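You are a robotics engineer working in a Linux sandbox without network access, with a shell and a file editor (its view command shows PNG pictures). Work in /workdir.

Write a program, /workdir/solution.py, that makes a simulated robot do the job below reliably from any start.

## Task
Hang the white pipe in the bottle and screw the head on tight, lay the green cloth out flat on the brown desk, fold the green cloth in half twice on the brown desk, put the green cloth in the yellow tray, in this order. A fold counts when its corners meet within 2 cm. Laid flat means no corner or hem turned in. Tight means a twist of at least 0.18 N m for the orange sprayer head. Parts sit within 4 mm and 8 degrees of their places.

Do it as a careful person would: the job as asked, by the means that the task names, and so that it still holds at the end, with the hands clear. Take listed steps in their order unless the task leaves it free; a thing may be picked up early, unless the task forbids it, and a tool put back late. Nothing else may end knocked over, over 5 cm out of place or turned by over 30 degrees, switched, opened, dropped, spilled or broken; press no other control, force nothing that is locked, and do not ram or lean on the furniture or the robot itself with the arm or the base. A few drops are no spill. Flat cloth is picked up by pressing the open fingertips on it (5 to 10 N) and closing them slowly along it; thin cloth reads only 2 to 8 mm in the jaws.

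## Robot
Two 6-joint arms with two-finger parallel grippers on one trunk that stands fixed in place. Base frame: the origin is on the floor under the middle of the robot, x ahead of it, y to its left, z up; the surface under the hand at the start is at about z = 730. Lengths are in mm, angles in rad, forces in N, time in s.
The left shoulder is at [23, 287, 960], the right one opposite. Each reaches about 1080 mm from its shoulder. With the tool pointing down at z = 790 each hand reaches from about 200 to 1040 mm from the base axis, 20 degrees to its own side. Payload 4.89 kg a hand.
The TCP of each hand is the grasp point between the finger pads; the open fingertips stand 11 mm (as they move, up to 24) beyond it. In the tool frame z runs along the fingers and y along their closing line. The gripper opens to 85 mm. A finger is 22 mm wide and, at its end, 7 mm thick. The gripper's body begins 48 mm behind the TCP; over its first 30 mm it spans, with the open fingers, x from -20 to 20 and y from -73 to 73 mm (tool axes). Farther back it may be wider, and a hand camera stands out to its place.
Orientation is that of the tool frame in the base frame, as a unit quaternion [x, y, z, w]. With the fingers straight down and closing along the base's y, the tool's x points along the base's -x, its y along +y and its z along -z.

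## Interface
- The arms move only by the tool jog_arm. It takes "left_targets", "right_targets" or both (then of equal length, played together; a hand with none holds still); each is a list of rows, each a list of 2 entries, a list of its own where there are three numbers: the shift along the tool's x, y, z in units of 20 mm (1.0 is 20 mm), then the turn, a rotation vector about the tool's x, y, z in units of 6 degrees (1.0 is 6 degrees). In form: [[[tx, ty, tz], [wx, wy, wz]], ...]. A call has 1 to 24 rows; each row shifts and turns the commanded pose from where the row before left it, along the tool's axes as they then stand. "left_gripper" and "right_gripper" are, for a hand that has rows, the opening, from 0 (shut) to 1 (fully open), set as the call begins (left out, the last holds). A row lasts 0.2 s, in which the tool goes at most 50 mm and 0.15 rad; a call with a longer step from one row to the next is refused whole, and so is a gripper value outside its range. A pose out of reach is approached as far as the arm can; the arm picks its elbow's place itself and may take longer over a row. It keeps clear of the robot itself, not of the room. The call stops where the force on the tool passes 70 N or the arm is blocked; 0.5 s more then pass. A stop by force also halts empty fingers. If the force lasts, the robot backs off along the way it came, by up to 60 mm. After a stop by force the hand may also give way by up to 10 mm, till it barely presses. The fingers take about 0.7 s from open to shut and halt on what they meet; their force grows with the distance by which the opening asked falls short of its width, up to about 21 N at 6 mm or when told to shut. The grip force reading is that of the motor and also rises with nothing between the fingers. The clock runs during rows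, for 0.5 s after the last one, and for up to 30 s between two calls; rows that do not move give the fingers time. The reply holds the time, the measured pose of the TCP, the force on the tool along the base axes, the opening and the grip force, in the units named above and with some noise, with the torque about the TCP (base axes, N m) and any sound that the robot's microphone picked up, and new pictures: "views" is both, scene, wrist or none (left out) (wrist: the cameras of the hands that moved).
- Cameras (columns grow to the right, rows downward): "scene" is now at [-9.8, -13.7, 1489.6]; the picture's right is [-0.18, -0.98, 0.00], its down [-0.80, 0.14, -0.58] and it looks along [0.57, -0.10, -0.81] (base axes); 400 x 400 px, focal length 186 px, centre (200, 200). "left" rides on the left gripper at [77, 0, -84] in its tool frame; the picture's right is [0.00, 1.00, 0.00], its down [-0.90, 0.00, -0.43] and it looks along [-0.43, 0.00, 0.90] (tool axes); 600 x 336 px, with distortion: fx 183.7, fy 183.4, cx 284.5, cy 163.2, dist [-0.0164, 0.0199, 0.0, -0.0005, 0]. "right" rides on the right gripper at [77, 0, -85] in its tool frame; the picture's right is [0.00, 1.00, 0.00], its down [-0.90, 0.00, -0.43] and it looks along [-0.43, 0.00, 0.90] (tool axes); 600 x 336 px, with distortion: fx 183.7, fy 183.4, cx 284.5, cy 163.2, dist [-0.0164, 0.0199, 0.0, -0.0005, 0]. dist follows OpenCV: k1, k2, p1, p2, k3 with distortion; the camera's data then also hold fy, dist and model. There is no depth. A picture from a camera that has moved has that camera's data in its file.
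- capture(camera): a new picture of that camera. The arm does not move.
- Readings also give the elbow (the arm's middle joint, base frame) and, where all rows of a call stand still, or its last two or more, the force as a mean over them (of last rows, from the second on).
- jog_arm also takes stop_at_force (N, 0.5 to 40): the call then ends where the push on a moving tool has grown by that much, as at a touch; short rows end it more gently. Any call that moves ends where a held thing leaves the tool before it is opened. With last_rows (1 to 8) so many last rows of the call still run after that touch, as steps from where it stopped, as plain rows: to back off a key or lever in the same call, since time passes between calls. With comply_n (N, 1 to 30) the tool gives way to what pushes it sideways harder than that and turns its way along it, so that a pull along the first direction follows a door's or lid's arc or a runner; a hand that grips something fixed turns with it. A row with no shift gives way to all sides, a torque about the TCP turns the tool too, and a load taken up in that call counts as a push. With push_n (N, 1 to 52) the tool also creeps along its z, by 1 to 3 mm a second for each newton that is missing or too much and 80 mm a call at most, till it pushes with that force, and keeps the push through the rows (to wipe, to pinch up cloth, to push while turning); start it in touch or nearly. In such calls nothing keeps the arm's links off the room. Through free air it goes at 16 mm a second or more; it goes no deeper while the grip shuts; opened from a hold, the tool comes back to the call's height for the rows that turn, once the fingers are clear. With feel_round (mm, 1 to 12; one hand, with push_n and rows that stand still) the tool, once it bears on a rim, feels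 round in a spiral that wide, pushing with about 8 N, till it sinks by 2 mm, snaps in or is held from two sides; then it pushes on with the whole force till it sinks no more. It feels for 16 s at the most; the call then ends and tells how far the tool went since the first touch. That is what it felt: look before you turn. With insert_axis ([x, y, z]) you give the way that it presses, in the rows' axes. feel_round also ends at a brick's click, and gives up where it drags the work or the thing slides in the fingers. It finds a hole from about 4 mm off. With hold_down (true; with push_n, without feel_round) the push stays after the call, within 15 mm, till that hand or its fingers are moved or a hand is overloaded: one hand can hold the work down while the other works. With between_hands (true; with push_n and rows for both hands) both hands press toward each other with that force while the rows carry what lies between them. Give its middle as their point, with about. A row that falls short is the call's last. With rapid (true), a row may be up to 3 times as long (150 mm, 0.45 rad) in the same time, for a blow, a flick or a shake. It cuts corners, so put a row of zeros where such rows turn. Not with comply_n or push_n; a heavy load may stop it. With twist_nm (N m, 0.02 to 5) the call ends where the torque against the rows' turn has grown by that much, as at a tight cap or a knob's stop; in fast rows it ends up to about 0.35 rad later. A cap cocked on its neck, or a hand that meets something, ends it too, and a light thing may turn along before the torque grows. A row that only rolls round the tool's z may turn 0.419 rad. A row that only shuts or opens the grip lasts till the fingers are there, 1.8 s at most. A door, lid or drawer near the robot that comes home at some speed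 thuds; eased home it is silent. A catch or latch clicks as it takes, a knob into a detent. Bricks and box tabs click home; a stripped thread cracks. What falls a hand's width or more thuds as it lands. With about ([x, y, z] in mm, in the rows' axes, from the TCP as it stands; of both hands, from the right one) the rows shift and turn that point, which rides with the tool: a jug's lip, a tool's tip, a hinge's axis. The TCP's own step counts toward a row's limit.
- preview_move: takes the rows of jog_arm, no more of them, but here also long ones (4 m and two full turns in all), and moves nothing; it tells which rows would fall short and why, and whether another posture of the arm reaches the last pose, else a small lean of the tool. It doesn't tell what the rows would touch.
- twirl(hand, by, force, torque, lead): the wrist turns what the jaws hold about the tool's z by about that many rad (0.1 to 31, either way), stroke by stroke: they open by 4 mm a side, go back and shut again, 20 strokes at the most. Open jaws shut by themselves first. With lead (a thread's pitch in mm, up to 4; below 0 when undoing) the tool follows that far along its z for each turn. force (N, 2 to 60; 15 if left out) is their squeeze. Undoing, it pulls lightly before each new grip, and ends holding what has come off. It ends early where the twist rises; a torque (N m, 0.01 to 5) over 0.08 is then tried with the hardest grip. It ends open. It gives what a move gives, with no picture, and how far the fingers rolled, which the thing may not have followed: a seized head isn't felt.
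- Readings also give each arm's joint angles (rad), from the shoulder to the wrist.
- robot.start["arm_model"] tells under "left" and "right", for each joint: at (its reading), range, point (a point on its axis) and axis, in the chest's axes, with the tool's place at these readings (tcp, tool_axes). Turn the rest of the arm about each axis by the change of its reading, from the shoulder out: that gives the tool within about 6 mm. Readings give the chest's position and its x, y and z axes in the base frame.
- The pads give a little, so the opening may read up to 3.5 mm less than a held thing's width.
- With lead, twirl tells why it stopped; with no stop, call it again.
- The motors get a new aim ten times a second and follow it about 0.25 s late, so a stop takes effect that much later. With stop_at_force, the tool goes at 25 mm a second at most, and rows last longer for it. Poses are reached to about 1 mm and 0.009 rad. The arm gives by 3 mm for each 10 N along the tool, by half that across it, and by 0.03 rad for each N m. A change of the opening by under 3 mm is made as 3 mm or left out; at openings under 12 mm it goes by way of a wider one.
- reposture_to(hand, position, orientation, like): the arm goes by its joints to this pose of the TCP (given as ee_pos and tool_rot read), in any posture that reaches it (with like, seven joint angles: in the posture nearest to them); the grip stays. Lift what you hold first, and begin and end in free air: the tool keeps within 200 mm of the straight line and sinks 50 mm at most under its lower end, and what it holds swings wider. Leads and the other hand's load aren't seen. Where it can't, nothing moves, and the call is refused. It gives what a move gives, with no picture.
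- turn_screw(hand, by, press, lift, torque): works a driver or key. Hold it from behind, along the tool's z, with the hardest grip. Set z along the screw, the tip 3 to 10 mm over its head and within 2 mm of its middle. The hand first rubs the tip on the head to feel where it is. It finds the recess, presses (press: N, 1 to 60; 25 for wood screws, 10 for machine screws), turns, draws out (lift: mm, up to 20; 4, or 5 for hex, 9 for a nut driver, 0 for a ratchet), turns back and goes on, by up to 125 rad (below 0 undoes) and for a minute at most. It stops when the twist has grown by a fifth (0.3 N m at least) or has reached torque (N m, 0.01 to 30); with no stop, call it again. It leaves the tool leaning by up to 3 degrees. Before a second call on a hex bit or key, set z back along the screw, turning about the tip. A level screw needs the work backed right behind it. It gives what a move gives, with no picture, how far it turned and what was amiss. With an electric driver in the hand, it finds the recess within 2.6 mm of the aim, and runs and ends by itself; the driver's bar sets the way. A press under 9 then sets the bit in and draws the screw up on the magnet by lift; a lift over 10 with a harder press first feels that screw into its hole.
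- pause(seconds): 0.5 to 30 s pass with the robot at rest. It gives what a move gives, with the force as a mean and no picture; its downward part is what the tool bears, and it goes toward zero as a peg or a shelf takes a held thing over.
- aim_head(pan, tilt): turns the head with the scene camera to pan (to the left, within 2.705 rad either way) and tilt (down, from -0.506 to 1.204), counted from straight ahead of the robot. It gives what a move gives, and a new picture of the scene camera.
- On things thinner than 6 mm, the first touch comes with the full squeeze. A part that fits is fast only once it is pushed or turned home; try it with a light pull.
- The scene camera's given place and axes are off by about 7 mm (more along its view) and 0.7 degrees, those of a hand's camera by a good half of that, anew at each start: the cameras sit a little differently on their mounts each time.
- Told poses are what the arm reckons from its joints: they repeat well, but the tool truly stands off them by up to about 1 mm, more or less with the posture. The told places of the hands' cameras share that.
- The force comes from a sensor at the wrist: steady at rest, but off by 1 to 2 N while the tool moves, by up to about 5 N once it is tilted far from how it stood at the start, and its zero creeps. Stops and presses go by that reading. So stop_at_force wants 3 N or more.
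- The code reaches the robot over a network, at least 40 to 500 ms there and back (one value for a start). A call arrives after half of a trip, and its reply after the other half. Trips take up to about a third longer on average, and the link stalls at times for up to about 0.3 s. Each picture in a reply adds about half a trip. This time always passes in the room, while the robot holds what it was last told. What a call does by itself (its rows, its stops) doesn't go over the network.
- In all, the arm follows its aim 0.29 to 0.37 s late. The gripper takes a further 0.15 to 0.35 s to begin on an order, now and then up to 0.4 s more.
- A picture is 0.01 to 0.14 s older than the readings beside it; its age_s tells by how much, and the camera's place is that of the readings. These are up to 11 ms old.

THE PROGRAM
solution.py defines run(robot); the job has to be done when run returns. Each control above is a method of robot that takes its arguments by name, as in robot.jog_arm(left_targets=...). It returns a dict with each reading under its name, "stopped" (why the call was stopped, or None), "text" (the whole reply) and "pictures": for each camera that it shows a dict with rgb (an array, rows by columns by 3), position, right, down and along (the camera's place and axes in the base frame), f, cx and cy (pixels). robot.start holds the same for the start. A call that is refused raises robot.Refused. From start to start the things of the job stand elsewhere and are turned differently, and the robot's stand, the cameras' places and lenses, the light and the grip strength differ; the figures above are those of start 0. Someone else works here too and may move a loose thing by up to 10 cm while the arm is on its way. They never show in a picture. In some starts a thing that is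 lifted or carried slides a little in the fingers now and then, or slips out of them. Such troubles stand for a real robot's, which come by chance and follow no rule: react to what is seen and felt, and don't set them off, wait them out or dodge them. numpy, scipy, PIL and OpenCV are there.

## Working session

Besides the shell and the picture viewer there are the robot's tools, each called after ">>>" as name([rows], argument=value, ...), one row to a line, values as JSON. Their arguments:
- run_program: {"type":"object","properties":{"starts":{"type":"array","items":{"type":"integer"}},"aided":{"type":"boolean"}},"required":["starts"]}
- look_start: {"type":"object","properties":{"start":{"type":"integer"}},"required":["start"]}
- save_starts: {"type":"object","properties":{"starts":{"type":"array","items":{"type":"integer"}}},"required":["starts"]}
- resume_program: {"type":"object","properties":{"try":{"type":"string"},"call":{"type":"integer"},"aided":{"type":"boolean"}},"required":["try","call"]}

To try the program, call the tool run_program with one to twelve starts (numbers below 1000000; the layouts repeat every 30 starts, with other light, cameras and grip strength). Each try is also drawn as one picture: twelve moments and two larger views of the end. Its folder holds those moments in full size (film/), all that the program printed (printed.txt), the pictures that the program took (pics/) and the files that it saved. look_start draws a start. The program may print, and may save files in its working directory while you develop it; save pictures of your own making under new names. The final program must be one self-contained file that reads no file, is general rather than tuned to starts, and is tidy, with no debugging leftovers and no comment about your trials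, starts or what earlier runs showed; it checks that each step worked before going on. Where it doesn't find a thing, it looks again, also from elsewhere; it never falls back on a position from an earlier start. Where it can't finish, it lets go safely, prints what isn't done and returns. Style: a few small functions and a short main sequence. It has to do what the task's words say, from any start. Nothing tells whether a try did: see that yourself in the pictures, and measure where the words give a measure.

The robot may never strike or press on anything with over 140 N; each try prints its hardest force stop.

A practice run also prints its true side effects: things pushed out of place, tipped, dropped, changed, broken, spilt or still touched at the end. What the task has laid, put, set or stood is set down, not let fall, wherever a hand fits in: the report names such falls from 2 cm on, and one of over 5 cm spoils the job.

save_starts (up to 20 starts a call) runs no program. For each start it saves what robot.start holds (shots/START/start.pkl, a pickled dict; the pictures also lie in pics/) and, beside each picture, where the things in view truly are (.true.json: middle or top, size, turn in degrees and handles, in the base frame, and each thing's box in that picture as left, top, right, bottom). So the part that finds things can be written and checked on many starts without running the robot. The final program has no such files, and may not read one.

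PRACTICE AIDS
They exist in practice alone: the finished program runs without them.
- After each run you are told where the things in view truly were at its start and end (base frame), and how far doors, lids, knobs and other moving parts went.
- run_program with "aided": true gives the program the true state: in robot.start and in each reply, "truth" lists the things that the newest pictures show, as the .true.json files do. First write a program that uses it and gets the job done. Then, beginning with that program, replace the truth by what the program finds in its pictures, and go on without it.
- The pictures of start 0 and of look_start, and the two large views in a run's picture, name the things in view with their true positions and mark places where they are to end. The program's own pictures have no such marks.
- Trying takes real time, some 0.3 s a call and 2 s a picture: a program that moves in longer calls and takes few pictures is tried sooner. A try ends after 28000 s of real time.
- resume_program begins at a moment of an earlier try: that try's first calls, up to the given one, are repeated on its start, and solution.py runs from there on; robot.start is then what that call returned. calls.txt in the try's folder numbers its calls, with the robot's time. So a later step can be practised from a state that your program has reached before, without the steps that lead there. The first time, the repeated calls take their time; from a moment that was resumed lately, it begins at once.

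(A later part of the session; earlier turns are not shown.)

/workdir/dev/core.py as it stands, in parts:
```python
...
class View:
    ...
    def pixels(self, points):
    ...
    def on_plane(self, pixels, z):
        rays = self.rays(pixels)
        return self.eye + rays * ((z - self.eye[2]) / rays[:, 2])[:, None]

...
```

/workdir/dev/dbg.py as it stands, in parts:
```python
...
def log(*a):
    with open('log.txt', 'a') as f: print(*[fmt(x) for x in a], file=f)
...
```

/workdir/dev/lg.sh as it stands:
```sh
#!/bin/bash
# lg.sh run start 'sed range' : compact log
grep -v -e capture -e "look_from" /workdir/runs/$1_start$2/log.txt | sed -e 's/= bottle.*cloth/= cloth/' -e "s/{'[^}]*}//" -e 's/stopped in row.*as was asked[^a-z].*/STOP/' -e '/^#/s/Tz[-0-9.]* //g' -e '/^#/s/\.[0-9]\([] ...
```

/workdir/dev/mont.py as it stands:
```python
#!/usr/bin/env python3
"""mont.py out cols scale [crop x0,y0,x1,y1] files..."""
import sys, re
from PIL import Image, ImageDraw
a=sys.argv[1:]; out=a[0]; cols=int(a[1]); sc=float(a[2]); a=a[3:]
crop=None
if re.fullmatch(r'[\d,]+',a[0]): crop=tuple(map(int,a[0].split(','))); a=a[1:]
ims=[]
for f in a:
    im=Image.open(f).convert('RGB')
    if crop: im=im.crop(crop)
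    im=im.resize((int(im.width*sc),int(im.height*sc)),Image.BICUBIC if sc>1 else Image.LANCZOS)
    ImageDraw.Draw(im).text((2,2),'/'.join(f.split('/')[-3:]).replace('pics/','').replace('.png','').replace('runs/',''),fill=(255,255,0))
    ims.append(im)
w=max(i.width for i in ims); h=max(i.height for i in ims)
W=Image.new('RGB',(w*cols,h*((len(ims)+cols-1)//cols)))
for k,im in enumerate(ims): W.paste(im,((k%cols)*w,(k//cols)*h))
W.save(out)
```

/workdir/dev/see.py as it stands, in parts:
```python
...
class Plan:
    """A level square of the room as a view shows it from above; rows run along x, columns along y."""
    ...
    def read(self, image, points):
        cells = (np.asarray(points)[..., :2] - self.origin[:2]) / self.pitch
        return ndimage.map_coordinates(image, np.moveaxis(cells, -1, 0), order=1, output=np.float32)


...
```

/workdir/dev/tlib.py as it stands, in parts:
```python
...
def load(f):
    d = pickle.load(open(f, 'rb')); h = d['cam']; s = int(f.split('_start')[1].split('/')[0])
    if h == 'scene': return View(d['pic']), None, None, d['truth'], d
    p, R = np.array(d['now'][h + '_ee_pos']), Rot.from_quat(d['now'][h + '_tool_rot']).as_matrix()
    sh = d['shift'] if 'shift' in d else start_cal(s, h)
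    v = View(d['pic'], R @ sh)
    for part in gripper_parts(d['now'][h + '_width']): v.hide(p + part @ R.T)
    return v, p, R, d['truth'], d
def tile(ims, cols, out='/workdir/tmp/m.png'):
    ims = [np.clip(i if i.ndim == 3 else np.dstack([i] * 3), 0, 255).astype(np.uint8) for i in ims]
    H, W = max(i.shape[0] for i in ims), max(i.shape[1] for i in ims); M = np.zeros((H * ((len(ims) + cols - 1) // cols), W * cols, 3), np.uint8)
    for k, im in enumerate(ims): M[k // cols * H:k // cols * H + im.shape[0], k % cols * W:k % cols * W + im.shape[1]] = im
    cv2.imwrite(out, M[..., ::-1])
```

```bash
cd /workdir; python3 - <<'E'
import pickle,json
d=pickle.load(open('runs/022_start2/'+sorted(f for f in __import__('os').listdir('runs/022_start2') if f.endswith('pkl'))[-1],'rb'))
print(json.dumps(d['truth']['green cloth'],indent=0)[:1500])
print(d['truth'].keys())
E
ls runs/022_start2 runs/022_start2/film; dev/lg.sh 022 2 | tail -50
```

```text
{
"name": "green cloth",
"centre": [
581.0,
166.0,
732.0
],
"corners": [
[
465.0,
322.0,
731.0
],
[
461.0,
11.0,
732.0
],
[
709.0,
6.0,
741.0
],
[
708.0,
304.0,
753.0
]
],
"top_z": 753.0,
"own_corners": [
[
481.0,
320.0,
731.0
],
[
708.0,
304.0,
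753.0
],
[
709.0,
6.0,
741.0
],
[
477.0,
12.0,
738.0
]
],
"lies_open": 0.9
}
dict_keys(['small bottle', 'suction pipe', 'orange sprayer head', 'green cloth', 'brown desk', 'round tray', 'yellow tray'])
runs/022_start2:
c002.pkl
c012.pkl
c022.pkl
c032.pkl
c045.pkl
c058.pkl
calls.txt
film
film.png
log.txt
pics
printed.txt
solution.py

runs/022_start2/film:
00_0s.png
01_15s.png
02_27s.png
03_41s.png
04_52s.png
05_63s.png
06_82s.png
07_98s.png
08_110s.png
09_125s.png
10_143s.png
11_153s.png
= cloth [[520,132,833],[507,80,1052],[503,152,784],[522,-27,731]] 0.21 top 1052
#28 t80 trail  l [509,385,760] F[0,-1,0] w2.6 g35
= cloth [[417,305,731],[508,385,746],[561,272,731],[522,49,731]] 0.63 top 766
#29 t82 let_go<trail  l [509,385,760] F[0,-1,1] w49.9 g0
= cloth [[417,305,731],[516,401,741],[561,272,731],[522,49,731]] 0.64 top 767
#30 t83 let_go<trail  l [509,385,850] F[-1,0,0] w49.9 g0
corners [64,370,297] [64,526,32] [47,502,410] [40,430,116]
#33 t92 pinch<spread  l [388,289,767] F[0,0,1] w41.9 g0 r [524,52,767] F[0,0,0] w41.6 g0
#34 t93 pinch<spread  l [390,290,755] F[-1,-1,2] w42.2 g0 STOP
= cloth [[418,305,730],[516,401,741],[561,272,731],[522,49,731]] 0.64 top 767
#35 t95 pinch<spread  r [524,53,754] F[0,0,2] w41.6 g0 STOP
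= cloth [[418,305,731],[516,401,741],[561,272,731],[523,48,731]] 0.64 top 766
#36 t98 pinch<spread  l [390,290,756] F[0,-1,4] w2.6 g35 r [524,53,755] F[-3,-1,14] w9.6 g34
= cloth [[411,303,731],[516,400,741],[561,271,731],[529,46,736]] 0.63 top 766
#37 t99 pinch<spread  l [389,290,766] F[-2,-1,0] w2.6 g35 r [524,52,764] F[0,-1,0] w9.9 g35
= cloth [[413,304,731],[516,400,741],[561,271,731],[528,45,744]] 0.63 top 766
#38 t103 sweep<spread  l [625,283,1025] F[0,-1,0] w2.6 g35 r [624,36,1024] F[0,0,-1] w9.3 g35
= cloth [[639,292,970],[672,303,813],[622,40,755],[621,32,1002]] 0.21 top 1016
#39 t106 sweep<spread  l [625,313,1024] F[0,-3,0] w2.6 g35 r [624,8,1025] F[0,2,0] w9.3 g35 STOP
= cloth [[599,312,989],[646,322,804],[606,38,762],[622,8,1000]] 0.14 top 1015
#40 t110 sweep<spread  l [344,311,759] F[1,-2,1] w2.6 g35 r [344,9,760] F[0,1,1] w9.3 g35
= cloth [[315,312,731],[541,335,740],[589,33,734],[341,7,735]] 0.90 top 751
span 300.40 ahead -2.00
#41 t112 let_go<spread  l [344,311,759] F[1,-1,1] w49.9 g0 r [344,9,760] F[0,0,1] w50.6 g0
= cloth [[286,300,731],[540,334,740],[589,32,735],[324,6,731]] 0.97 top 743
#42 t113 let_go<spread  l [344,311,849] F[0,-1,0] w49.9 g0 r [344,9,849] F[0,0,0] w50.6 g0
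= cloth [[286,300,731],[540,334,740],[589,32,735],[323,5,731]] 0.97 top 743
#43 t116 spread  r [429,-299,1100] F[0,0,0] w50.6 g0
corners [79,586,31] [66,547,332] [64,312,-5] [43,291,305]
#46 t125 pinch<spread  l [536,316,767] F[0,0,0] w41.6 g0 r [571,45,767] F[0,0,1] w42.2 g0
#47 t126 pinch<spread  l [536,316,753] F[0,-1,2] w41.6 g0 STOP
= cloth [[286,300,731],[539,334,741],[589,32,735],[323,5,731]] 0.97 top 743
#48 t128 pinch<spread  r [571,45,754] F[0,0,1] w42.2 g0 STOP
= cloth [[286,300,731],[539,334,741],[589,33,735],[323,5,731]] 0.97 top 743
#49 t131 pinch<spread  l [535,316,755] F[0,0,3] w2.6 g34 r [570,45,755] F[0,1,6] w2.6 g35
= cloth [[297,306,731],[535,319,756],[572,29,733],[338,7,731]] 0.91 top 756
#50 t132 pinch<spread  l [535,316,764] F[0,-1,0] w2.6 g35 r [571,45,764] F[0,-1,0] w2.6 g35
= cloth [[297,306,731],[535,319,765],[572,29,742],[338,7,731]] 0.91 top 765
#51 t136 sweep<spread  l [405,284,1024] F[0,-1,0] w2.6 g34 r [404,38,1024] F[1,0,0] w2.6 g35
= cloth [[409,328,765],[405,286,1025],[404,22,1002],[404,25,762]] 0.16 top 1025
#52 t138 sweep<spread  l [404,301,1025] F[0,-3,0] w2.6 g35 r [404,20,1024] F[0,2,0] w2.6 g35 STOP
= cloth [[408,323,765],[405,304,1026],[404,5,1002],[416,23,763]] 0.06 top 1026
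#53 t143 sweep<spread  l [686,299,759] F[-1,-2,0] w2.6 g35 r [685,20,759] F[0,1,0] w2.6 g35
= cloth [[481,320,731],[686,302,760],[685,4,737],[478,12,737]] 0.84 top 760
span 276.70 ahead 2.00
#54 t145 let_go<spread  l [686,299,758] F[0,-2,0] w49.9 g0 r [685,20,758] F[1,0,0] w50.6 g0
= cloth [[481,320,731],[708,304,753],[709,6,741],[477,12,738]] 0.90 top 753
#55 t146 let_go<spread  l [685,299,849] F[0,-1,0] w49.9 g0 r [685,20,849] F[0,0,-1] w50.6 g0
#56 t149 spread  r [429,-297,1101] F[1,0,0] w50.6 g0
corners [57,717,308] [55,711,3] [46,473,326] [43,672,319] [42,462,7]
```

```bash
cd /workdir; W=5 python3 dev/sheet.py 022 5 1.6 240 survey 2,3,8,10
```

```text
(no output)
```

View /workdir/tmp/m.png

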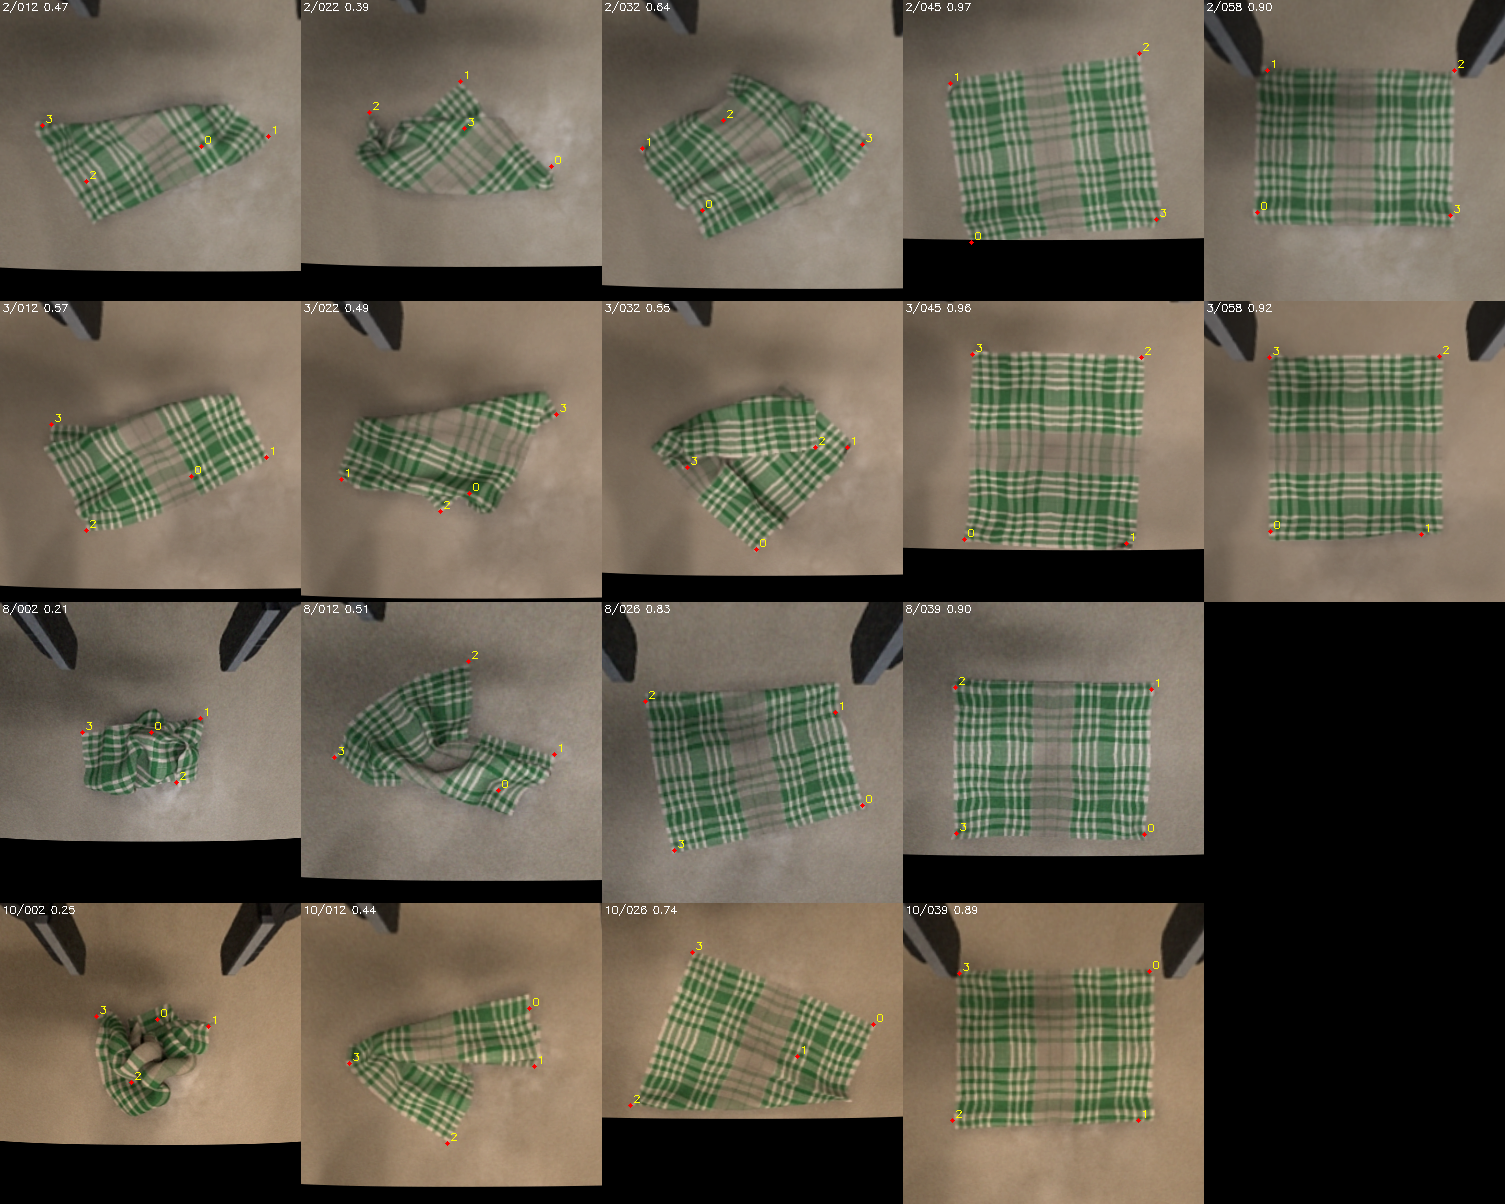

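```bash
cd /workdir; python3 - <<'E'
import glob,re,ast,numpy as np
rows=[]
for f in glob.glob('runs/*/log.txt'):
    for l in open(f):
        m=re.search(r'cloth (\[\[.*\]\]) ([0-9.]+) top (\d+)',l)
        if m:
            c=np.array(ast.literal_eval(m.group(1)),float); 
            s=[np.linalg.norm(c[i]-c[(i+1)%4]) for i in range(4)]+[np.linalg.norm(c[0]-c[2]),np.linalg.norm(c[1]-c[3])]
            rows.append((float(m.group(2)),int(m.group(3)),f.split('/')[1],np.round(s).astype(int).tolist(),c[:,2].astype(int).tolist()))
rows.sort(reverse=True)
seen=set()
for r in rows[:80]:
    k=(r[2],r[0],r[1])
    if k in seen: continue
    seen.add(k); print(r)
S=np.array([r[3] for r in rows]); print(np.percentile(S,[90,99,100],axis=0))
E
```

```text
(0.98, 747, '018_start0', [271, 287, 239, 280, 409, 351], [743, 744, 731, 731])
(0.97, 747, '019_start0', [273, 287, 239, 272, 404, 351], [747, 743, 731, 731])
(0.97, 747, '018_start0', [273, 286, 239, 272, 403, 351], [747, 743, 731, 731])
(0.97, 747, '017_start0', [273, 286, 239, 272, 403, 351], [747, 743, 731, 731])
(0.97, 743, '022_start2', [256, 306, 267, 297, 405, 394], [731, 740, 735, 731])
(0.96, 753, '022_start3', [256, 294, 271, 297, 407, 384], [736, 753, 731, 740])
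(0.96, 748, '022_start3', [259, 299, 271, 297, 407, 391], [736, 748, 731, 740])
(0.95, 747, '019_start0', [272, 280, 239, 272, 403, 346], [747, 743, 731, 731])
(0.94, 748, '021_start8', [205, 263, 267, 303, 400, 327], [735, 731, 731, 732])
(0.94, 747, '019_start0', [273, 274, 241, 272, 402, 345], [747, 743, 731, 731])
(0.93, 751, '018_start0', [271, 287, 215, 258, 409, 312], [743, 744, 731, 731])
(0.93, 747, '019_start0', [272, 267, 241, 271, 396, 345], [747, 743, 731, 731])
(0.92, 754, '022_start3', [261, 269, 266, 285, 390, 375], [735, 748, 740, 747])
(0.92, 753, '018_start0', [271, 287, 213, 253, 409, 304], [743, 744, 731, 731])
(0.92, 748, '022_start3', [261, 269, 266, 285, 390, 375], [735, 748, 732, 742])
(0.92, 747, '022_start3', [242, 287, 273, 278, 390, 374], [731, 734, 731, 739])
(0.92, 747, '019_start0', [272, 250, 237, 269, 382, 344], [747, 743, 731, 731])
(0.91, 765, '022_start2', [241, 293, 235, 302, 390, 371], [731, 765, 742, 731])
(0.91, 756, '022_start2', [240, 293, 235, 302, 390, 370], [731, 756, 733, 731])
(0.91, 752, '021_start8', [188, 262, 255, 275, 375, 315], [731, 731, 731, 731])
(0.91, 750, '021_start8', [174, 263, 267, 294, 373, 327], [744, 731, 731, 732])
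(0.91, 747, '019_start0', [272, 258, 236, 269, 383, 348], [747, 743, 732, 731])
(0.9, 753, '022_start2', [229, 298, 232, 308, 388, 373], [731, 753, 741, 738])
(0.9, 751, '022_start2', [227, 306, 249, 306, 391, 384], [731, 740, 734, 735])
(0.9, 745, '022_start8', [233, 314, 234, 302, 384, 389], [745, 731, 731, 743])
(0.89, 757, '022_start3', [249, 271, 271, 272, 382, 369], [741, 752, 731, 741])
(0.89, 757, '017_start0', [278, 267, 239, 249, 391, 337], [738, 744, 731, 731])
(0.89, 746, '022_start10', [240, 298, 235, 303, 395, 370], [731, 731, 731, 739])
(0.87, 751, '022_start3', [242, 264, 273, 261, 374, 360], [731, 734, 735, 737])
(0.87, 748, '022_start8', [222, 315, 223, 306, 382, 382], [747, 731, 731, 741])
(0.84, 760, '022_start2', [208, 299, 207, 308, 376, 358], [731, 760, 737, 737])
(0.83, 756, '017_start0', [272, 262, 237, 237, 378, 330], [731, 731, 732, 752])
(0.83, 756, '016_start0', [272, 262, 237, 237, 378, 330], [731, 731, 732, 752])
(0.83, 756, '015_start0', [272, 262, 237, 237, 378, 330], [731, 731, 732, 752])
(0.83, 754, '022_start8', [155, 305, 244, 312, 387, 340], [736, 731, 731, 736])
(0.83, 750, '022_start10', [215, 298, 213, 299, 382, 352], [735, 731, 731, 745])
(0.82, 758, '022_start8', [153, 307, 244, 310, 385, 340], [739, 736, 731, 738])
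(0.81, 785, '017_start0', [277, 241, 228, 238, 367, 326], [766, 772, 731, 731])
(0.81, 761, '021_start2', [269, 257, 188, 267, 333, 356], [731, 731, 731, 747])
(0.81, 758, '017_start0', [270, 262, 235, 213, 359, 329], [731, 731, 732, 756])
(0.81, 757, '017_start0', [271, 264, 235, 213, 359, 332], [731, 731, 732, 756])
(0.8, 764, '015_start0', [275, 274, 225, 238, 383, 327], [731, 731, 741, 741])
(0.79, 750, '022_start8', [144, 304, 214, 302, 370, 329], [743, 731, 731, 737])
(0.78, 765, '021_start2', [269, 259, 171, 250, 324, 340], [731, 731, 733, 756])
(0.78, 756, '017_start0', [268, 234, 233, 210, 357, 308], [731, 738, 732, 755])
(0.78, 752, '022_start8', [146, 303, 215, 303, 371, 330], [751, 731, 731, 746])
(0.77, 769, '022_start8', [149, 313, 245, 313, 385, 348], [738, 731, 733, 738])
(0.74, 763, '021_start2', [269, 244, 152, 264, 300, 344], [731, 731, 731, 750])
(0.74, 753, '022_start10', [133, 278, 265, 312, 411, 236], [731, 731, 734, 735])
(0.73, 755, '022_start10', [120, 276, 241, 299, 395, 225], [740, 731, 733, 752])
(0.73, 748, '022_start10', [120, 276, 240, 299, 395, 225], [731, 731, 733, 743])
(0.7, 750, '022_start10', [134, 279, 243, 312, 411, 232], [731, 731, 737, 733])
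(0.67, 764, '022_start7', [171, 285, 229, 220, 145, 384], [731, 732, 731, 742])
(0.67, 764, '021_start7', [114, 306, 208, 264, 290, 349], [742, 731, 734, 731])
(0.66, 765, '022_start7', [171, 285, 219, 210, 145, 375], [731, 732, 731, 742])
(0.66, 757, '021_start7', [114, 285, 197, 272, 266, 357], [742, 731, 731, 735])
(0.65, 760, '014_start3', [259, 219, 161, 264, 246, 363], [731, 731, 731, 731])
(0.64, 767, '022_start2', [138, 137, 226, 277, 148, 352], [731, 741, 731, 731])
[[252.   289.   245.8  291.   384.   367.2 ]
 [275.   311.   270.24 312.   409.   394.  ]
 [278.   315.   274.   314.   411.   398.  ]]
```

```bash
cd /workdir; python3 - <<'E'
exec(open('/workdir/dev/tlib.py').read())
ims=[]
for s in range(30):
    d=pickle.load(open(f'/workdir/shots/{s}/start.pkl','rb'))
    import json
    best=None
    for cam in ('left','right','scene'):
        fs=glob.glob(f'/workdir/shots/{s}/pics/*{cam}*.true.json')
        T=json.load(open(fs[0]))
        T=T if isinstance(T,list) else T.get('things',T)
        c=[t for t in T if t['name']=='green cloth']
        if c and best is None: best=(cam,c[0])
    cam,c=best
    print(s,cam,[int(v) for v in c['centre']],c['lies_open'],c['top_z'],[[int(v) for v in np.array(p)-[c['centre'][0],c['centre'][1],730]] for p in c['own_corners']])
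E
```

```text
0 left [594, 196, 753] 0.19 801.0 [[25, -7, 4], [35, -99, 17], [-18, -69, 7], [47, 100, 2]]
1 left [634, 144, 752] 0.22 801.0 [[26, -15, 1], [24, -100, 16], [-57, -25, 31], [61, 97, 2]]
2 left [540, 185, 749] 0.27 793.0 [[50, 18, 2], [97, -66, 28], [-42, 6, 1], [12, 108, 8]]
3 left [583, 212, 752] 0.23 793.0 [[44, -16, 1], [33, -101, 11], [-54, 47, 3], [67, 71, 1]]
4 left [713, 280, 752] 0.2 809.0 [[36, -4, 2], [12, -103, 26], [-42, -42, 1], [38, 106, 2]]
5 left [691, 148, 754] 0.23 796.0 [[26, 8, 5], [65, -72, 9], [-42, -10, 57], [5, 122, 1]]
6 left [584, 294, 752] 0.2 796.0 [[28, 2, 1], [58, -73, 15], [8, -90, 1], [18, 103, 1]]
7 left [571, 212, 749] 0.23 791.0 [[30, -9, 1], [56, -86, 9], [-44, -16, 36], [38, 123, 2]]
8 left [707, 222, 753] 0.21 806.0 [[31, -2, 1], [53, -81, 12], [-48, -42, 25], [32, 108, 2]]
9 left [602, 219, 749] 0.22 793.0 [[31, 6, 1], [58, -72, 10], [-55, -26, 18], [11, 109, 1]]
10 left [635, 299, 753] 0.25 796.0 [[54, -12, 1], [43, -93, 31], [-47, 30, 1], [58, 86, 5]]
11 left [595, 271, 751] 0.21 803.0 [[36, 8, 3], [69, -83, 27], [-8, -80, 1], [16, 104, 2]]
12 left [639, 293, 754] 0.2 808.0 [[32, -6, 1], [39, -82, 12], [-18, -92, 6], [33, 96, 6]]
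13 left [632, 118, 747] 0.22 784.0 [[32, 13, 1], [70, -84, 28], [2, -91, 1], [12, 104, 2]]
14 left [648, 342, 751] 0.23 802.0 [[16, -20, 1], [29, -89, 10], [21, 8, 46], [49, 92, 1]]
15 left [657, 351, 756] 0.2 821.0 [[42, -4, 10], [39, -83, 7], [-70, -26, 91], [72, 72, 2]]
16 left [589, 209, 751] 0.25 789.0 [[50, 10, 8], [60, -85, 16], [-19, -93, 1], [32, 108, 2]]
17 left [645, 240, 753] 0.23 801.0 [[39, -8, 5], [26, -87, 21], [-63, -61, 37], [48, 102, 2]]
18 left [617, 284, 753] 0.19 798.0 [[58, -21, 20], [37, -91, 10], [-47, -36, 1], [60, 72, 14]]
19 left [713, 117, 752] 0.21 803.0 [[26, -3, 1], [74, -69, 11], [-42, -29, 33], [13, 111, 2]]
20 left [683, 246, 750] 0.22 795.0 [[37, 7, 2], [61, -73, 24], [-44, -34, 21], [9, 105, 2]]
21 left [615, 275, 753] 0.22 794.0 [[31, -11, 1], [-4, -92, 17], [-84, -30, 20], [78, 76, 2]]
22 left [502, 239, 752] 0.22 795.0 [[27, -2, 1], [63, -80, 15], [-40, -66, 41], [19, 108, 1]]
23 left [662, 330, 754] 0.21 802.0 [[34, 0, 1], [64, -72, 8], [-42, 6, 46], [32, 94, 1]]
24 left [652, 204, 752] 0.2 802.0 [[31, -1, 21], [59, -89, 15], [-10, -89, 1], [13, 103, 2]]
25 left [691, 235, 750] 0.24 789.0 [[26, -12, 1], [50, -84, 9], [-63, -59, 38], [47, 104, 2]]
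26 left [582, 201, 751] 0.22 797.0 [[31, -2, 1], [53, -78, 16], [-61, -25, 21], [43, 103, 2]]
27 left [584, 170, 751] 0.21 810.0 [[42, -14, 5], [-5, -89, 17], [-57, 0, 14], [70, 79, 2]]
28 left [624, 182, 755] 0.2 803.0 [[43, 1, 5], [60, -76, 9], [-47, -55, 71], [27, 99, 10]]
29 left [563, 337, 750] 0.2 796.0 [[31, -24, 1], [-8, -111, 13], [-30, -53, 3], [71, 69, 2]]
```

```bash
cd /workdir; python3 - <<'E'
exec(open('/workdir/dev/tlib.py').read())
ims=[]
for f in sorted(glob.glob('/workdir/runs/022_start*/c002.pkl')):
    v,p,R,T,d=load(f); c=T['green cloth']; ctr=np.array(c['centre'],float)
    half=150;pitch=.8
    P=Plan(v,ctr,half,735,pitch)
    im=np.ascontiguousarray(np.clip(P.rgb[::-1, ::-1] * 125 / max(np.median(P.rgb[P.seen]), 30), 0, 255).astype(np.uint8))
    for i,k in enumerate(c['own_corners']):
        q=v.on_plane(v.pixels([k]),735)[0]
        u=(int((ctr[1]+half-q[1])/pitch),int((ctr[0]+half-q[0])/pitch)); cv2.circle(im,u,2,(255,0,0),-1); cv2.putText(im,'%d:%d'%(i,k[2]-730),(u[0]+3,u[1]-3),0,.4,(255,255,0))
    cv2.putText(im,f.split('start')[1][:2],(2,12),0,.4,(255,255,255))
    ims.append(im)
tile(ims,4)
E
```

```text
(no output)
```

View /workdir/tmp/m.png

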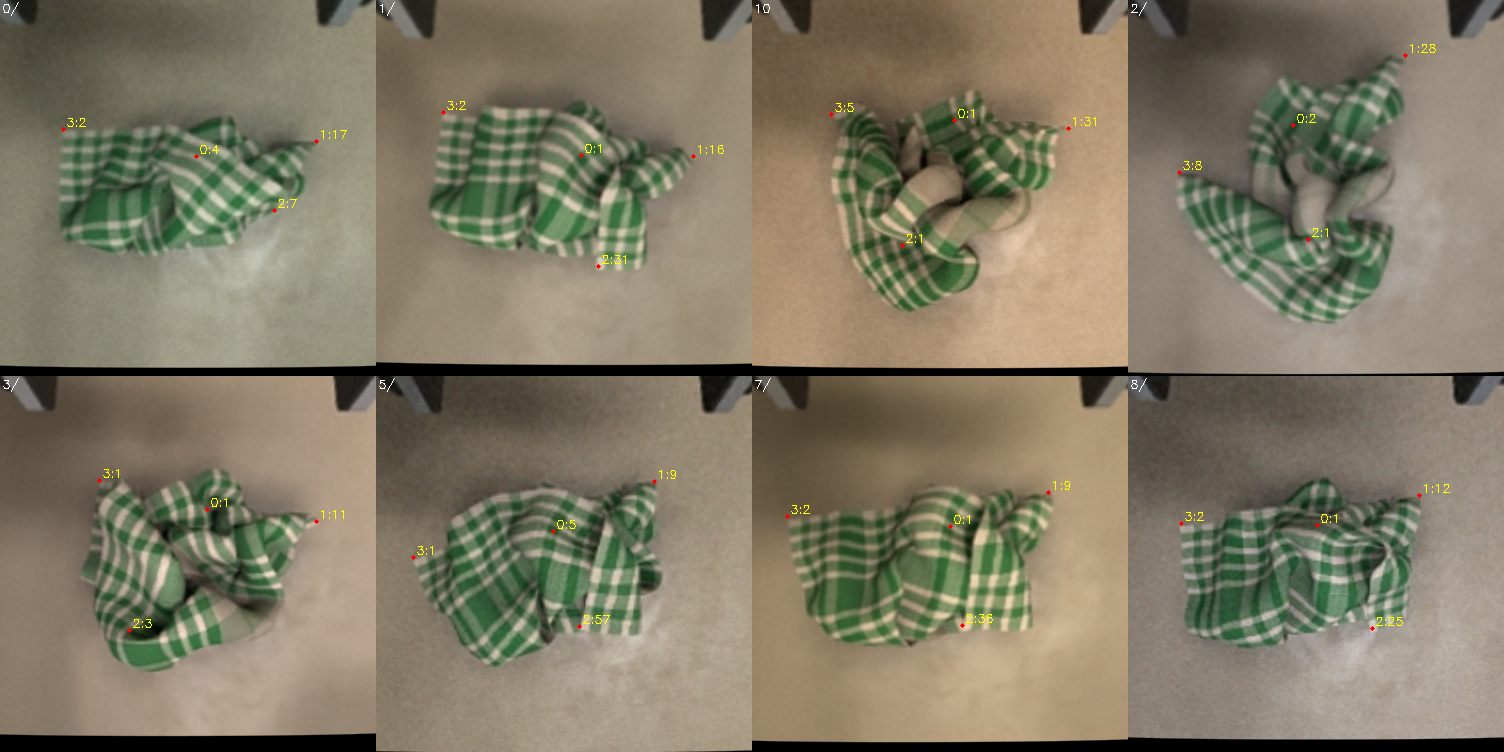

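```bash
cd /workdir; cat dev/e13.py dev/e14.py dev/e15.py; C=150 dev/lg.sh 018 0 | head -70
```

```text
def run(robot):
    robot = Spy(robot); rig = Rig(robot)
    K = refresh(rig)
    rig.look_from('left', at(K[0] + [20, -20, 0], 880), np.pi / 2, 0)
    robot.pause(seconds=10); K = refresh(rig)
    R = tool_down(np.pi / 2)
    press(rig, 'left', K[0] + [8, -8, 0], R)
    rig.shift('left', [0, 0, 40])
    rig.look_from('left', at(K[0] + [20, -20, 0], 880), np.pi / 2, 0)
    rig.look_from('left', at(K[3] + [0, 0, 0], 880), np.pi / 2, 0)
    # roll the tucked corner out: press on its fold, drag inward
    g = np.array([604, 312, 0.]); d = unit([-1, -1, 0]); R = tool_down(np.pi * .75)
    press(rig, 'left', g, R, 4)
    rig.go('left', rig.pose('left')[0] + d * 50, step=5, push_n=4)
    rig.shift('left', [0, 0, 40])
    rig.look_from('left', at(K[3] + [0, 0, 0], 880), np.pi / 2, 0)
def run(robot):
    robot = Spy(robot); rig = Rig(robot)
    K = refresh(rig)
    rig.go('left', [450, 400, 1100])
    R = tool_down(-np.pi / 2)
    h = 'right'
    for hold in (0, 10, 30):
        K = corners(rig)
        g = np.array([608, 55, 0.]) + [-15, 14, 0]
        pinch_at(rig, h, g, R, 40); rig.look(h)
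        if hold: robot.pause(seconds=hold)
        rig.grip(h, 50, 2)
        rig.shift(h, [0, 0, 30])
        rig.look_from(h, [600, -20, 830], -np.pi / 2, 0.9)
        log('after', hold, corners(rig)[2])
def run(robot):
    robot = Spy(robot); rig = Rig(robot); T = robot.truth
    t = np.array(T['yellow tray']['centre']); c = np.array(T['green cloth']['centre'])
    rig.go('left', [450, 400, 1100])
    for hd, z, pitch, off in ((np.pi, 1130, 0.2, 20), (np.pi / 2, 1050, 0.1, 20), (-np.pi / 2, 1050, 0.1, 20), (np.pi, 1045, 0.1, 20)):
        rig.look_from('right', at(t - way(hd) * off * 0 + way(hd) * 10, z), hd, pitch)
    rig.go('right', [450, -300, 1100], tool_down(np.pi))
    for hd, z, pitch, off in ((np.pi, 1130, 0.2, 20), (np.pi / 2, 960, 0.1, 20), (-np.pi / 2, 960, 0.1, 20), (np.pi, 950, 0.3, 20)):
        rig.look_from('left', at(c + way(hd) * 10, z), hd, pitch)
= cloth [[317,334,747],[322,61,743],[608,55,731],[585,293,731]] 0.97 top 747
#4 t154  
#6 t155 press  l [325,325,775] F[-1,0,0] w0.0 g16
#7 t158 press  l [327,325,756] F[2,1,1] w0.0 g16 STOP
= cloth [[309,333,743],[321,61,744],[608,55,731],[585,293,731]] 0.97 top 747
#8 t159 press  l [326,325,756] F[0,0,1] w0.0 g16
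= cloth [[307,332,743],[321,61,744],[608,55,731],[584,293,731]] 0.98 top 747
#9 t160   l [325,325,794] F[0,0,0] w0.0 g16
= cloth [[308,332,743],[321,61,744],[608,55,731],[584,293,731]] 0.98 top 747
#14 t167 press  l [604,311,775] F[0,0,-1] w0.0 g16
#15 t169 press  l [604,311,755] F[0,0,2] w0.0 g16 STOP
#16 t171 press  l [604,311,755] F[0,0,3] w0.0 g16
#17 t174   l [570,277,755] F[1,2,5] w0.0 g16
= cloth [[308,332,743],[321,61,744],[608,55,731],[550,260,731]] 0.92 top 753
#18 t175   l [568,277,793] F[0,0,0] w0.0 g15
= cloth [[308,332,743],[321,61,744],[608,55,731],[557,264,731]] 0.93 top 751
```

```bash
cd /workdir; python3 -c "
from PIL import Image
for f in ['runs/022_start2/film/08_110s.png','runs/022_start2/film.png']: print(Image.open(f).size)"; python3 dev/mont.py tmp/m.png 2 1 runs/022_start2/film/07_98s.png runs/022_start2/film/08_110s.png runs/022_start3/film/08*.png runs/022_start10/film/10*.png
```

```text
(640, 400)
(1280, 1000)
```

View /workdir/tmp/m.png

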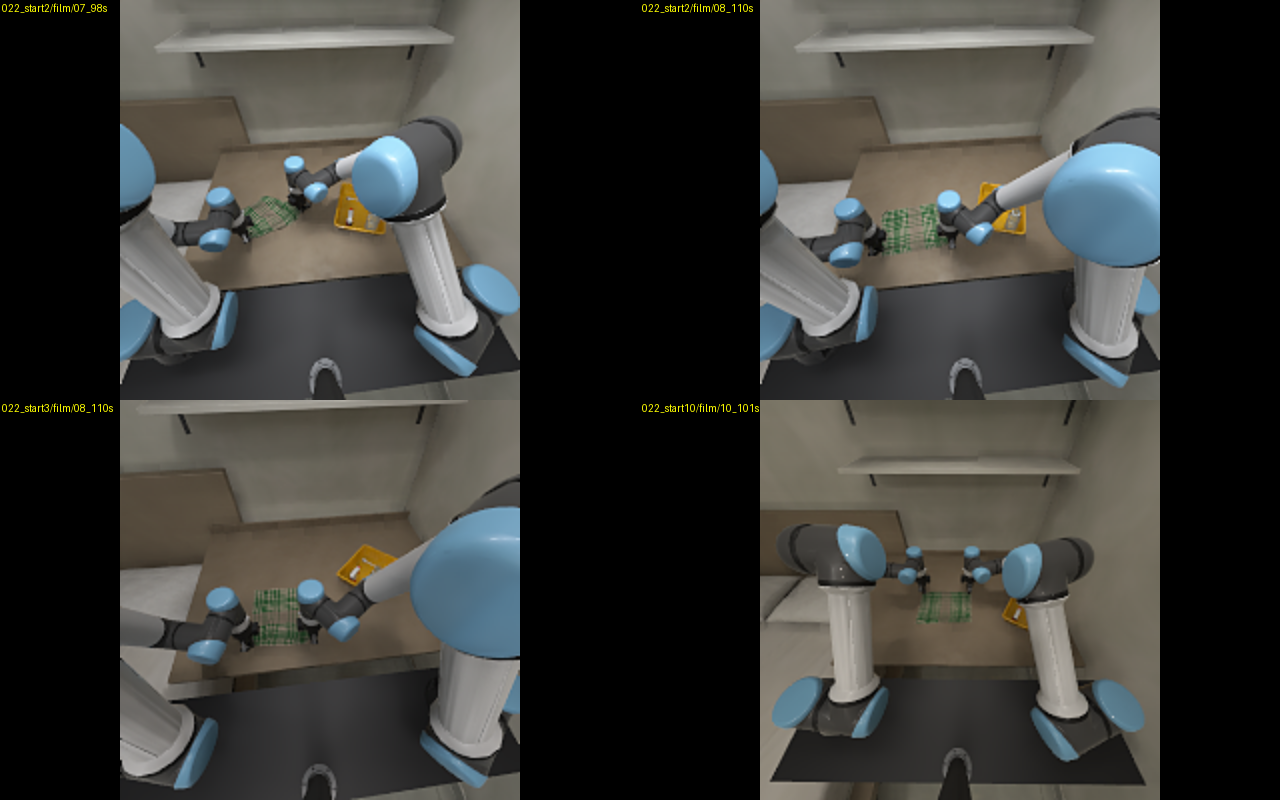

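```bash
cd /workdir; grep -h "push_n" runs/02[12]_start*/log.txt | grep -o "\] F\[[-0-9, ]*\] Tz[-0-9.]* w[0-9.]* g[0-9]*" | awk '{print $(NF-1),$NF}' | sort | uniq -c | sort -k3.2n | tr '\n' ';'; echo; grep -l " g[3-9] " runs/02[12]_start*/log.txt; grep -h -B3 -A6 "push_n.* g[3-9]\b" runs/022_start*/log.txt | grep -v "^ *=" | cut -c1-200 | head -40
```

```text
      1 w0.0 g19;      1 w0.0 g25;      1 w0.9 g37;      1 w1.2 g21;      1 w1.9 g35;      1 w11.5 g21;      1 w2.0 g18;      1 w2.0 g20;      1 w2.0 g36;      1 w2.0 g37;      1 w2.0 g6;      1 w2.2 g11;      1 w2.3 g11;      1 w2.3 g17;      1 w2.3 g8;      1 w2.4 g30;      1 w2.4 g6;      1 w2.5 g24;      1 w2.5 g5;      1 w2.5 g8;      1 w2.6 g34;      1 w2.7 g29;      1 w2.8 g10;      1 w2.8 g21;      1 w2.8 g4;      1 w3.1 g33;      1 w3.1 g4;      1 w3.2 g11;      1 w3.2 g5;      1 w3.5 g9;      1 w3.6 g22;      1 w3.6 g24;      1 w3.6 g33;      1 w3.6 g6;      1 w3.8 g3;      1 w4.0 g10;      1 w4.8 g5;      1 w5.1 g5;      1 w5.2 g5;      1 w5.5 g3;      1 w6.4 g28;      1 w6.4 g29;      1 w6.4 g9;      1 w8.8 g32;      1 w9.6 g34;      2 w2.2 g24;      2 w2.3 g30;      2 w2.4 g24;      2 w2.9 g24;      2 w2.9 g6;      2 w3.2 g24;      2 w3.5 g5;      3 w2.0 g30;      3 w2.3 g33;      4 w2.4 g31;      4 w2.6 g35;      4 w3.2 g6;
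runs/021_start0/log.txt
runs/021_start5/log.txt
runs/021_start7/log.txt
runs/021_start8/log.txt
runs/022_start10/log.txt
runs/022_start3/log.txt
#4 t9 pinch<trail {'stop_at_force': 4} l [617.9, 278.2, 754.4] F[0, 1, 2] Tz0.00 w42.8 g0 stopped in row 5 (left hand): the force on the tool changed by as much as was asked; the commanded pose now li
#5 t16 pinch<trail {'push_n': 7, 'left_gripper': 0.0} l [617.5, 278.0, 756.0] F[-2, 1, 7] Tz-0.01 w2.8 g4
#6 t17 pinch<trail {'left_gripper': 0.0} l [617.3, 277.8, 765.6] F[0, 0, 0] Tz-0.02 w2.8 g5
#7 t23 trail  l [509.6, -60.2, 1124.3] F[0, 0, 0] Tz0.02 w2.8 g5
#8 t28 trail  l [511.0, 305.2, 761.5] F[0, 0, 0] Tz0.01 w2.8 g4
--
#44 t118 pinch<trail {'stop_at_force': 4} l [529.6, 17.0, 754.2] F[0, 0, 1] Tz0.01 w42.5 g0 stopped in row 6 (left hand): the force on the tool changed by as much as was asked; the commanded pose now 
#45 t124 pinch<trail {'push_n': 7, 'left_gripper': 0.0} l [529.3, 16.7, 756.2] F[1, 0, 6] Tz0.01 w3.2 g6
#46 t126 pinch<trail {'left_gripper': 0.0} l [529.3, 16.6, 764.6] F[0, 1, 0] Tz0.00 w3.2 g6
#47 t132 trail  l [510.1, 61.7, 1008.0] F[0, 0, 0] Tz0.01 w3.2 g6
#48 t135 trail  l [509.9, 305.2, 760.4] F[0, 0, 1] Tz0.02 w3.5 g7
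--
#63 t172 pinch<trail {'left_gripper': 0.49411764705882355} l [552.5, 40.2, 767.3] F[0, 0, 0] Tz0.02 w42.5 g0
#64 t174 pinch<trail {'stop_at_force': 4} l [552.9, 39.8, 754.5] F[0, 0, 1] Tz0.02 w42.8 g1 stopped in row 6 (left hand): the force on the tool changed by as much as was asked; the commanded pose now 
#65 t181 pinch<trail {'push_n': 7, 'left_gripper': 0.0} l [552.5, 39.9, 756.6] F[0, 0, 7] Tz0.00 w3.5 g5
#66 t183 pinch<trail {'left_gripper': 0.0} l [552.3, 40.7, 764.5] F[0, 0, -1] Tz0.00 w2.8 g3
#67 t188 trail  l [510.9, 58.3, 1010.0] F[0, 0, 0] Tz0.01 w2.8 g3
#68 t192 trail  l [510.3, 304.4, 763.1] F[-1, 0, -1] Tz0.03 w2.8 g3
--
corners [79, 522, -58] [58, 580, 254] [57, 478, -3] [49, 494, 167] [36, 506, 348]
#33 t95 pinch<trail {'left_gripper': 0.49411764705882355} l [525.6, -39.3, 765.6] F[0, 0, -1] Tz0.03 w41.5 g0
#34 t97 pinch<trail {'stop_at_force': 4} l [525.1, -38.9, 753.3] F[0, 0, 1] Tz0.02 w41.5 g0 stopped in row 6 (left hand): the force on the tool changed by as much as was asked; the commanded pose now 
#35 t104 pinch<trail {'push_n': 7, 'left_gripper': 0.0} l [525.4, -39.1, 754.9] F[-1, 1, 7] Tz0.02 w2.9 g6
#36 t106 pinch<trail {'left_gripper': 0.0} l [525.3, -38.8, 763.1] F[0, 0, -1] Tz-0.01 w2.3 g5
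#37 t111 trail  l [510.0, 82.8, 1008.9] F[0, -1, 0] Tz0.03 w2.3 g5
#38 t115 trail  l [510.5, 328.1, 761.7] F[-1, 0, 3] Tz0.01 w2.9 g5
--
#44 t129 pinch<trail {'stop_at_force': 4} l [490.3, 41.4, 754.3] F[0, -1, 2] Tz0.01 w42.0 g0 stopped in row 6 (left hand): the force on the tool changed by as much as was asked; the commanded pose now
#45 t136 pinch<trail {'push_n': 7, 'left_gripper': 0.0} l [490.9, 41.6, 756.0] F[-1, 0, 7] Tz0.01 w3.2 g6
#46 t137 pinch<trail {'left_gripper': 0.0} l [490.3, 41.9, 764.4] F[0, -1, 0] Tz0.00 w2.9 g5
#47 t143 trail  l [509.7, 82.5, 1008.7] F[0, -1, 0] Tz0.02 w2.9 g5
#48 t146 trail  l [510.8, 326.9, 761.5] F[0, -1, 2] Tz0.02 w3.2 g6
--
#64 t190 pinch<trail {'stop_at_force': 4} l [575.4, 155.8, 755.4] F[-1, -1, 3] Tz0.01 w42.3 g1 stopped in row 6 (left hand): the force on the tool changed by as much as was asked; the commanded pose n
#65 t197 pinch<trail {'push_n': 7, 'left_gripper': 0.0} l [575.8, 155.9, 756.8] F[0, -1, 7] Tz0.02 w5.2 g5
#66 t198 pinch<trail {'left_gripper': 0.0} l [575.9, 156.0, 765.4] F[0, -1, -1] Tz0.01 w2.0 g37
#67 t204 trail  l [508.0, 43.5, 1048.1] F[-1, 0, 0] Tz0.05 w2.0 g37
#68 t208 trail  l [509.5, 327.4, 760.4] F[-1, -2, 0] Tz0.05 w2.0 g37
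--
#14 t40 pinch<spread {'stop_at_force': 4} l [387.4, 160.9, 753.7] F[0, 0, 2] Tz0.00 w42.4 g0 stopped in row 6 (left hand): the force on the tool changed by as much as was asked; the commanded pose now
```

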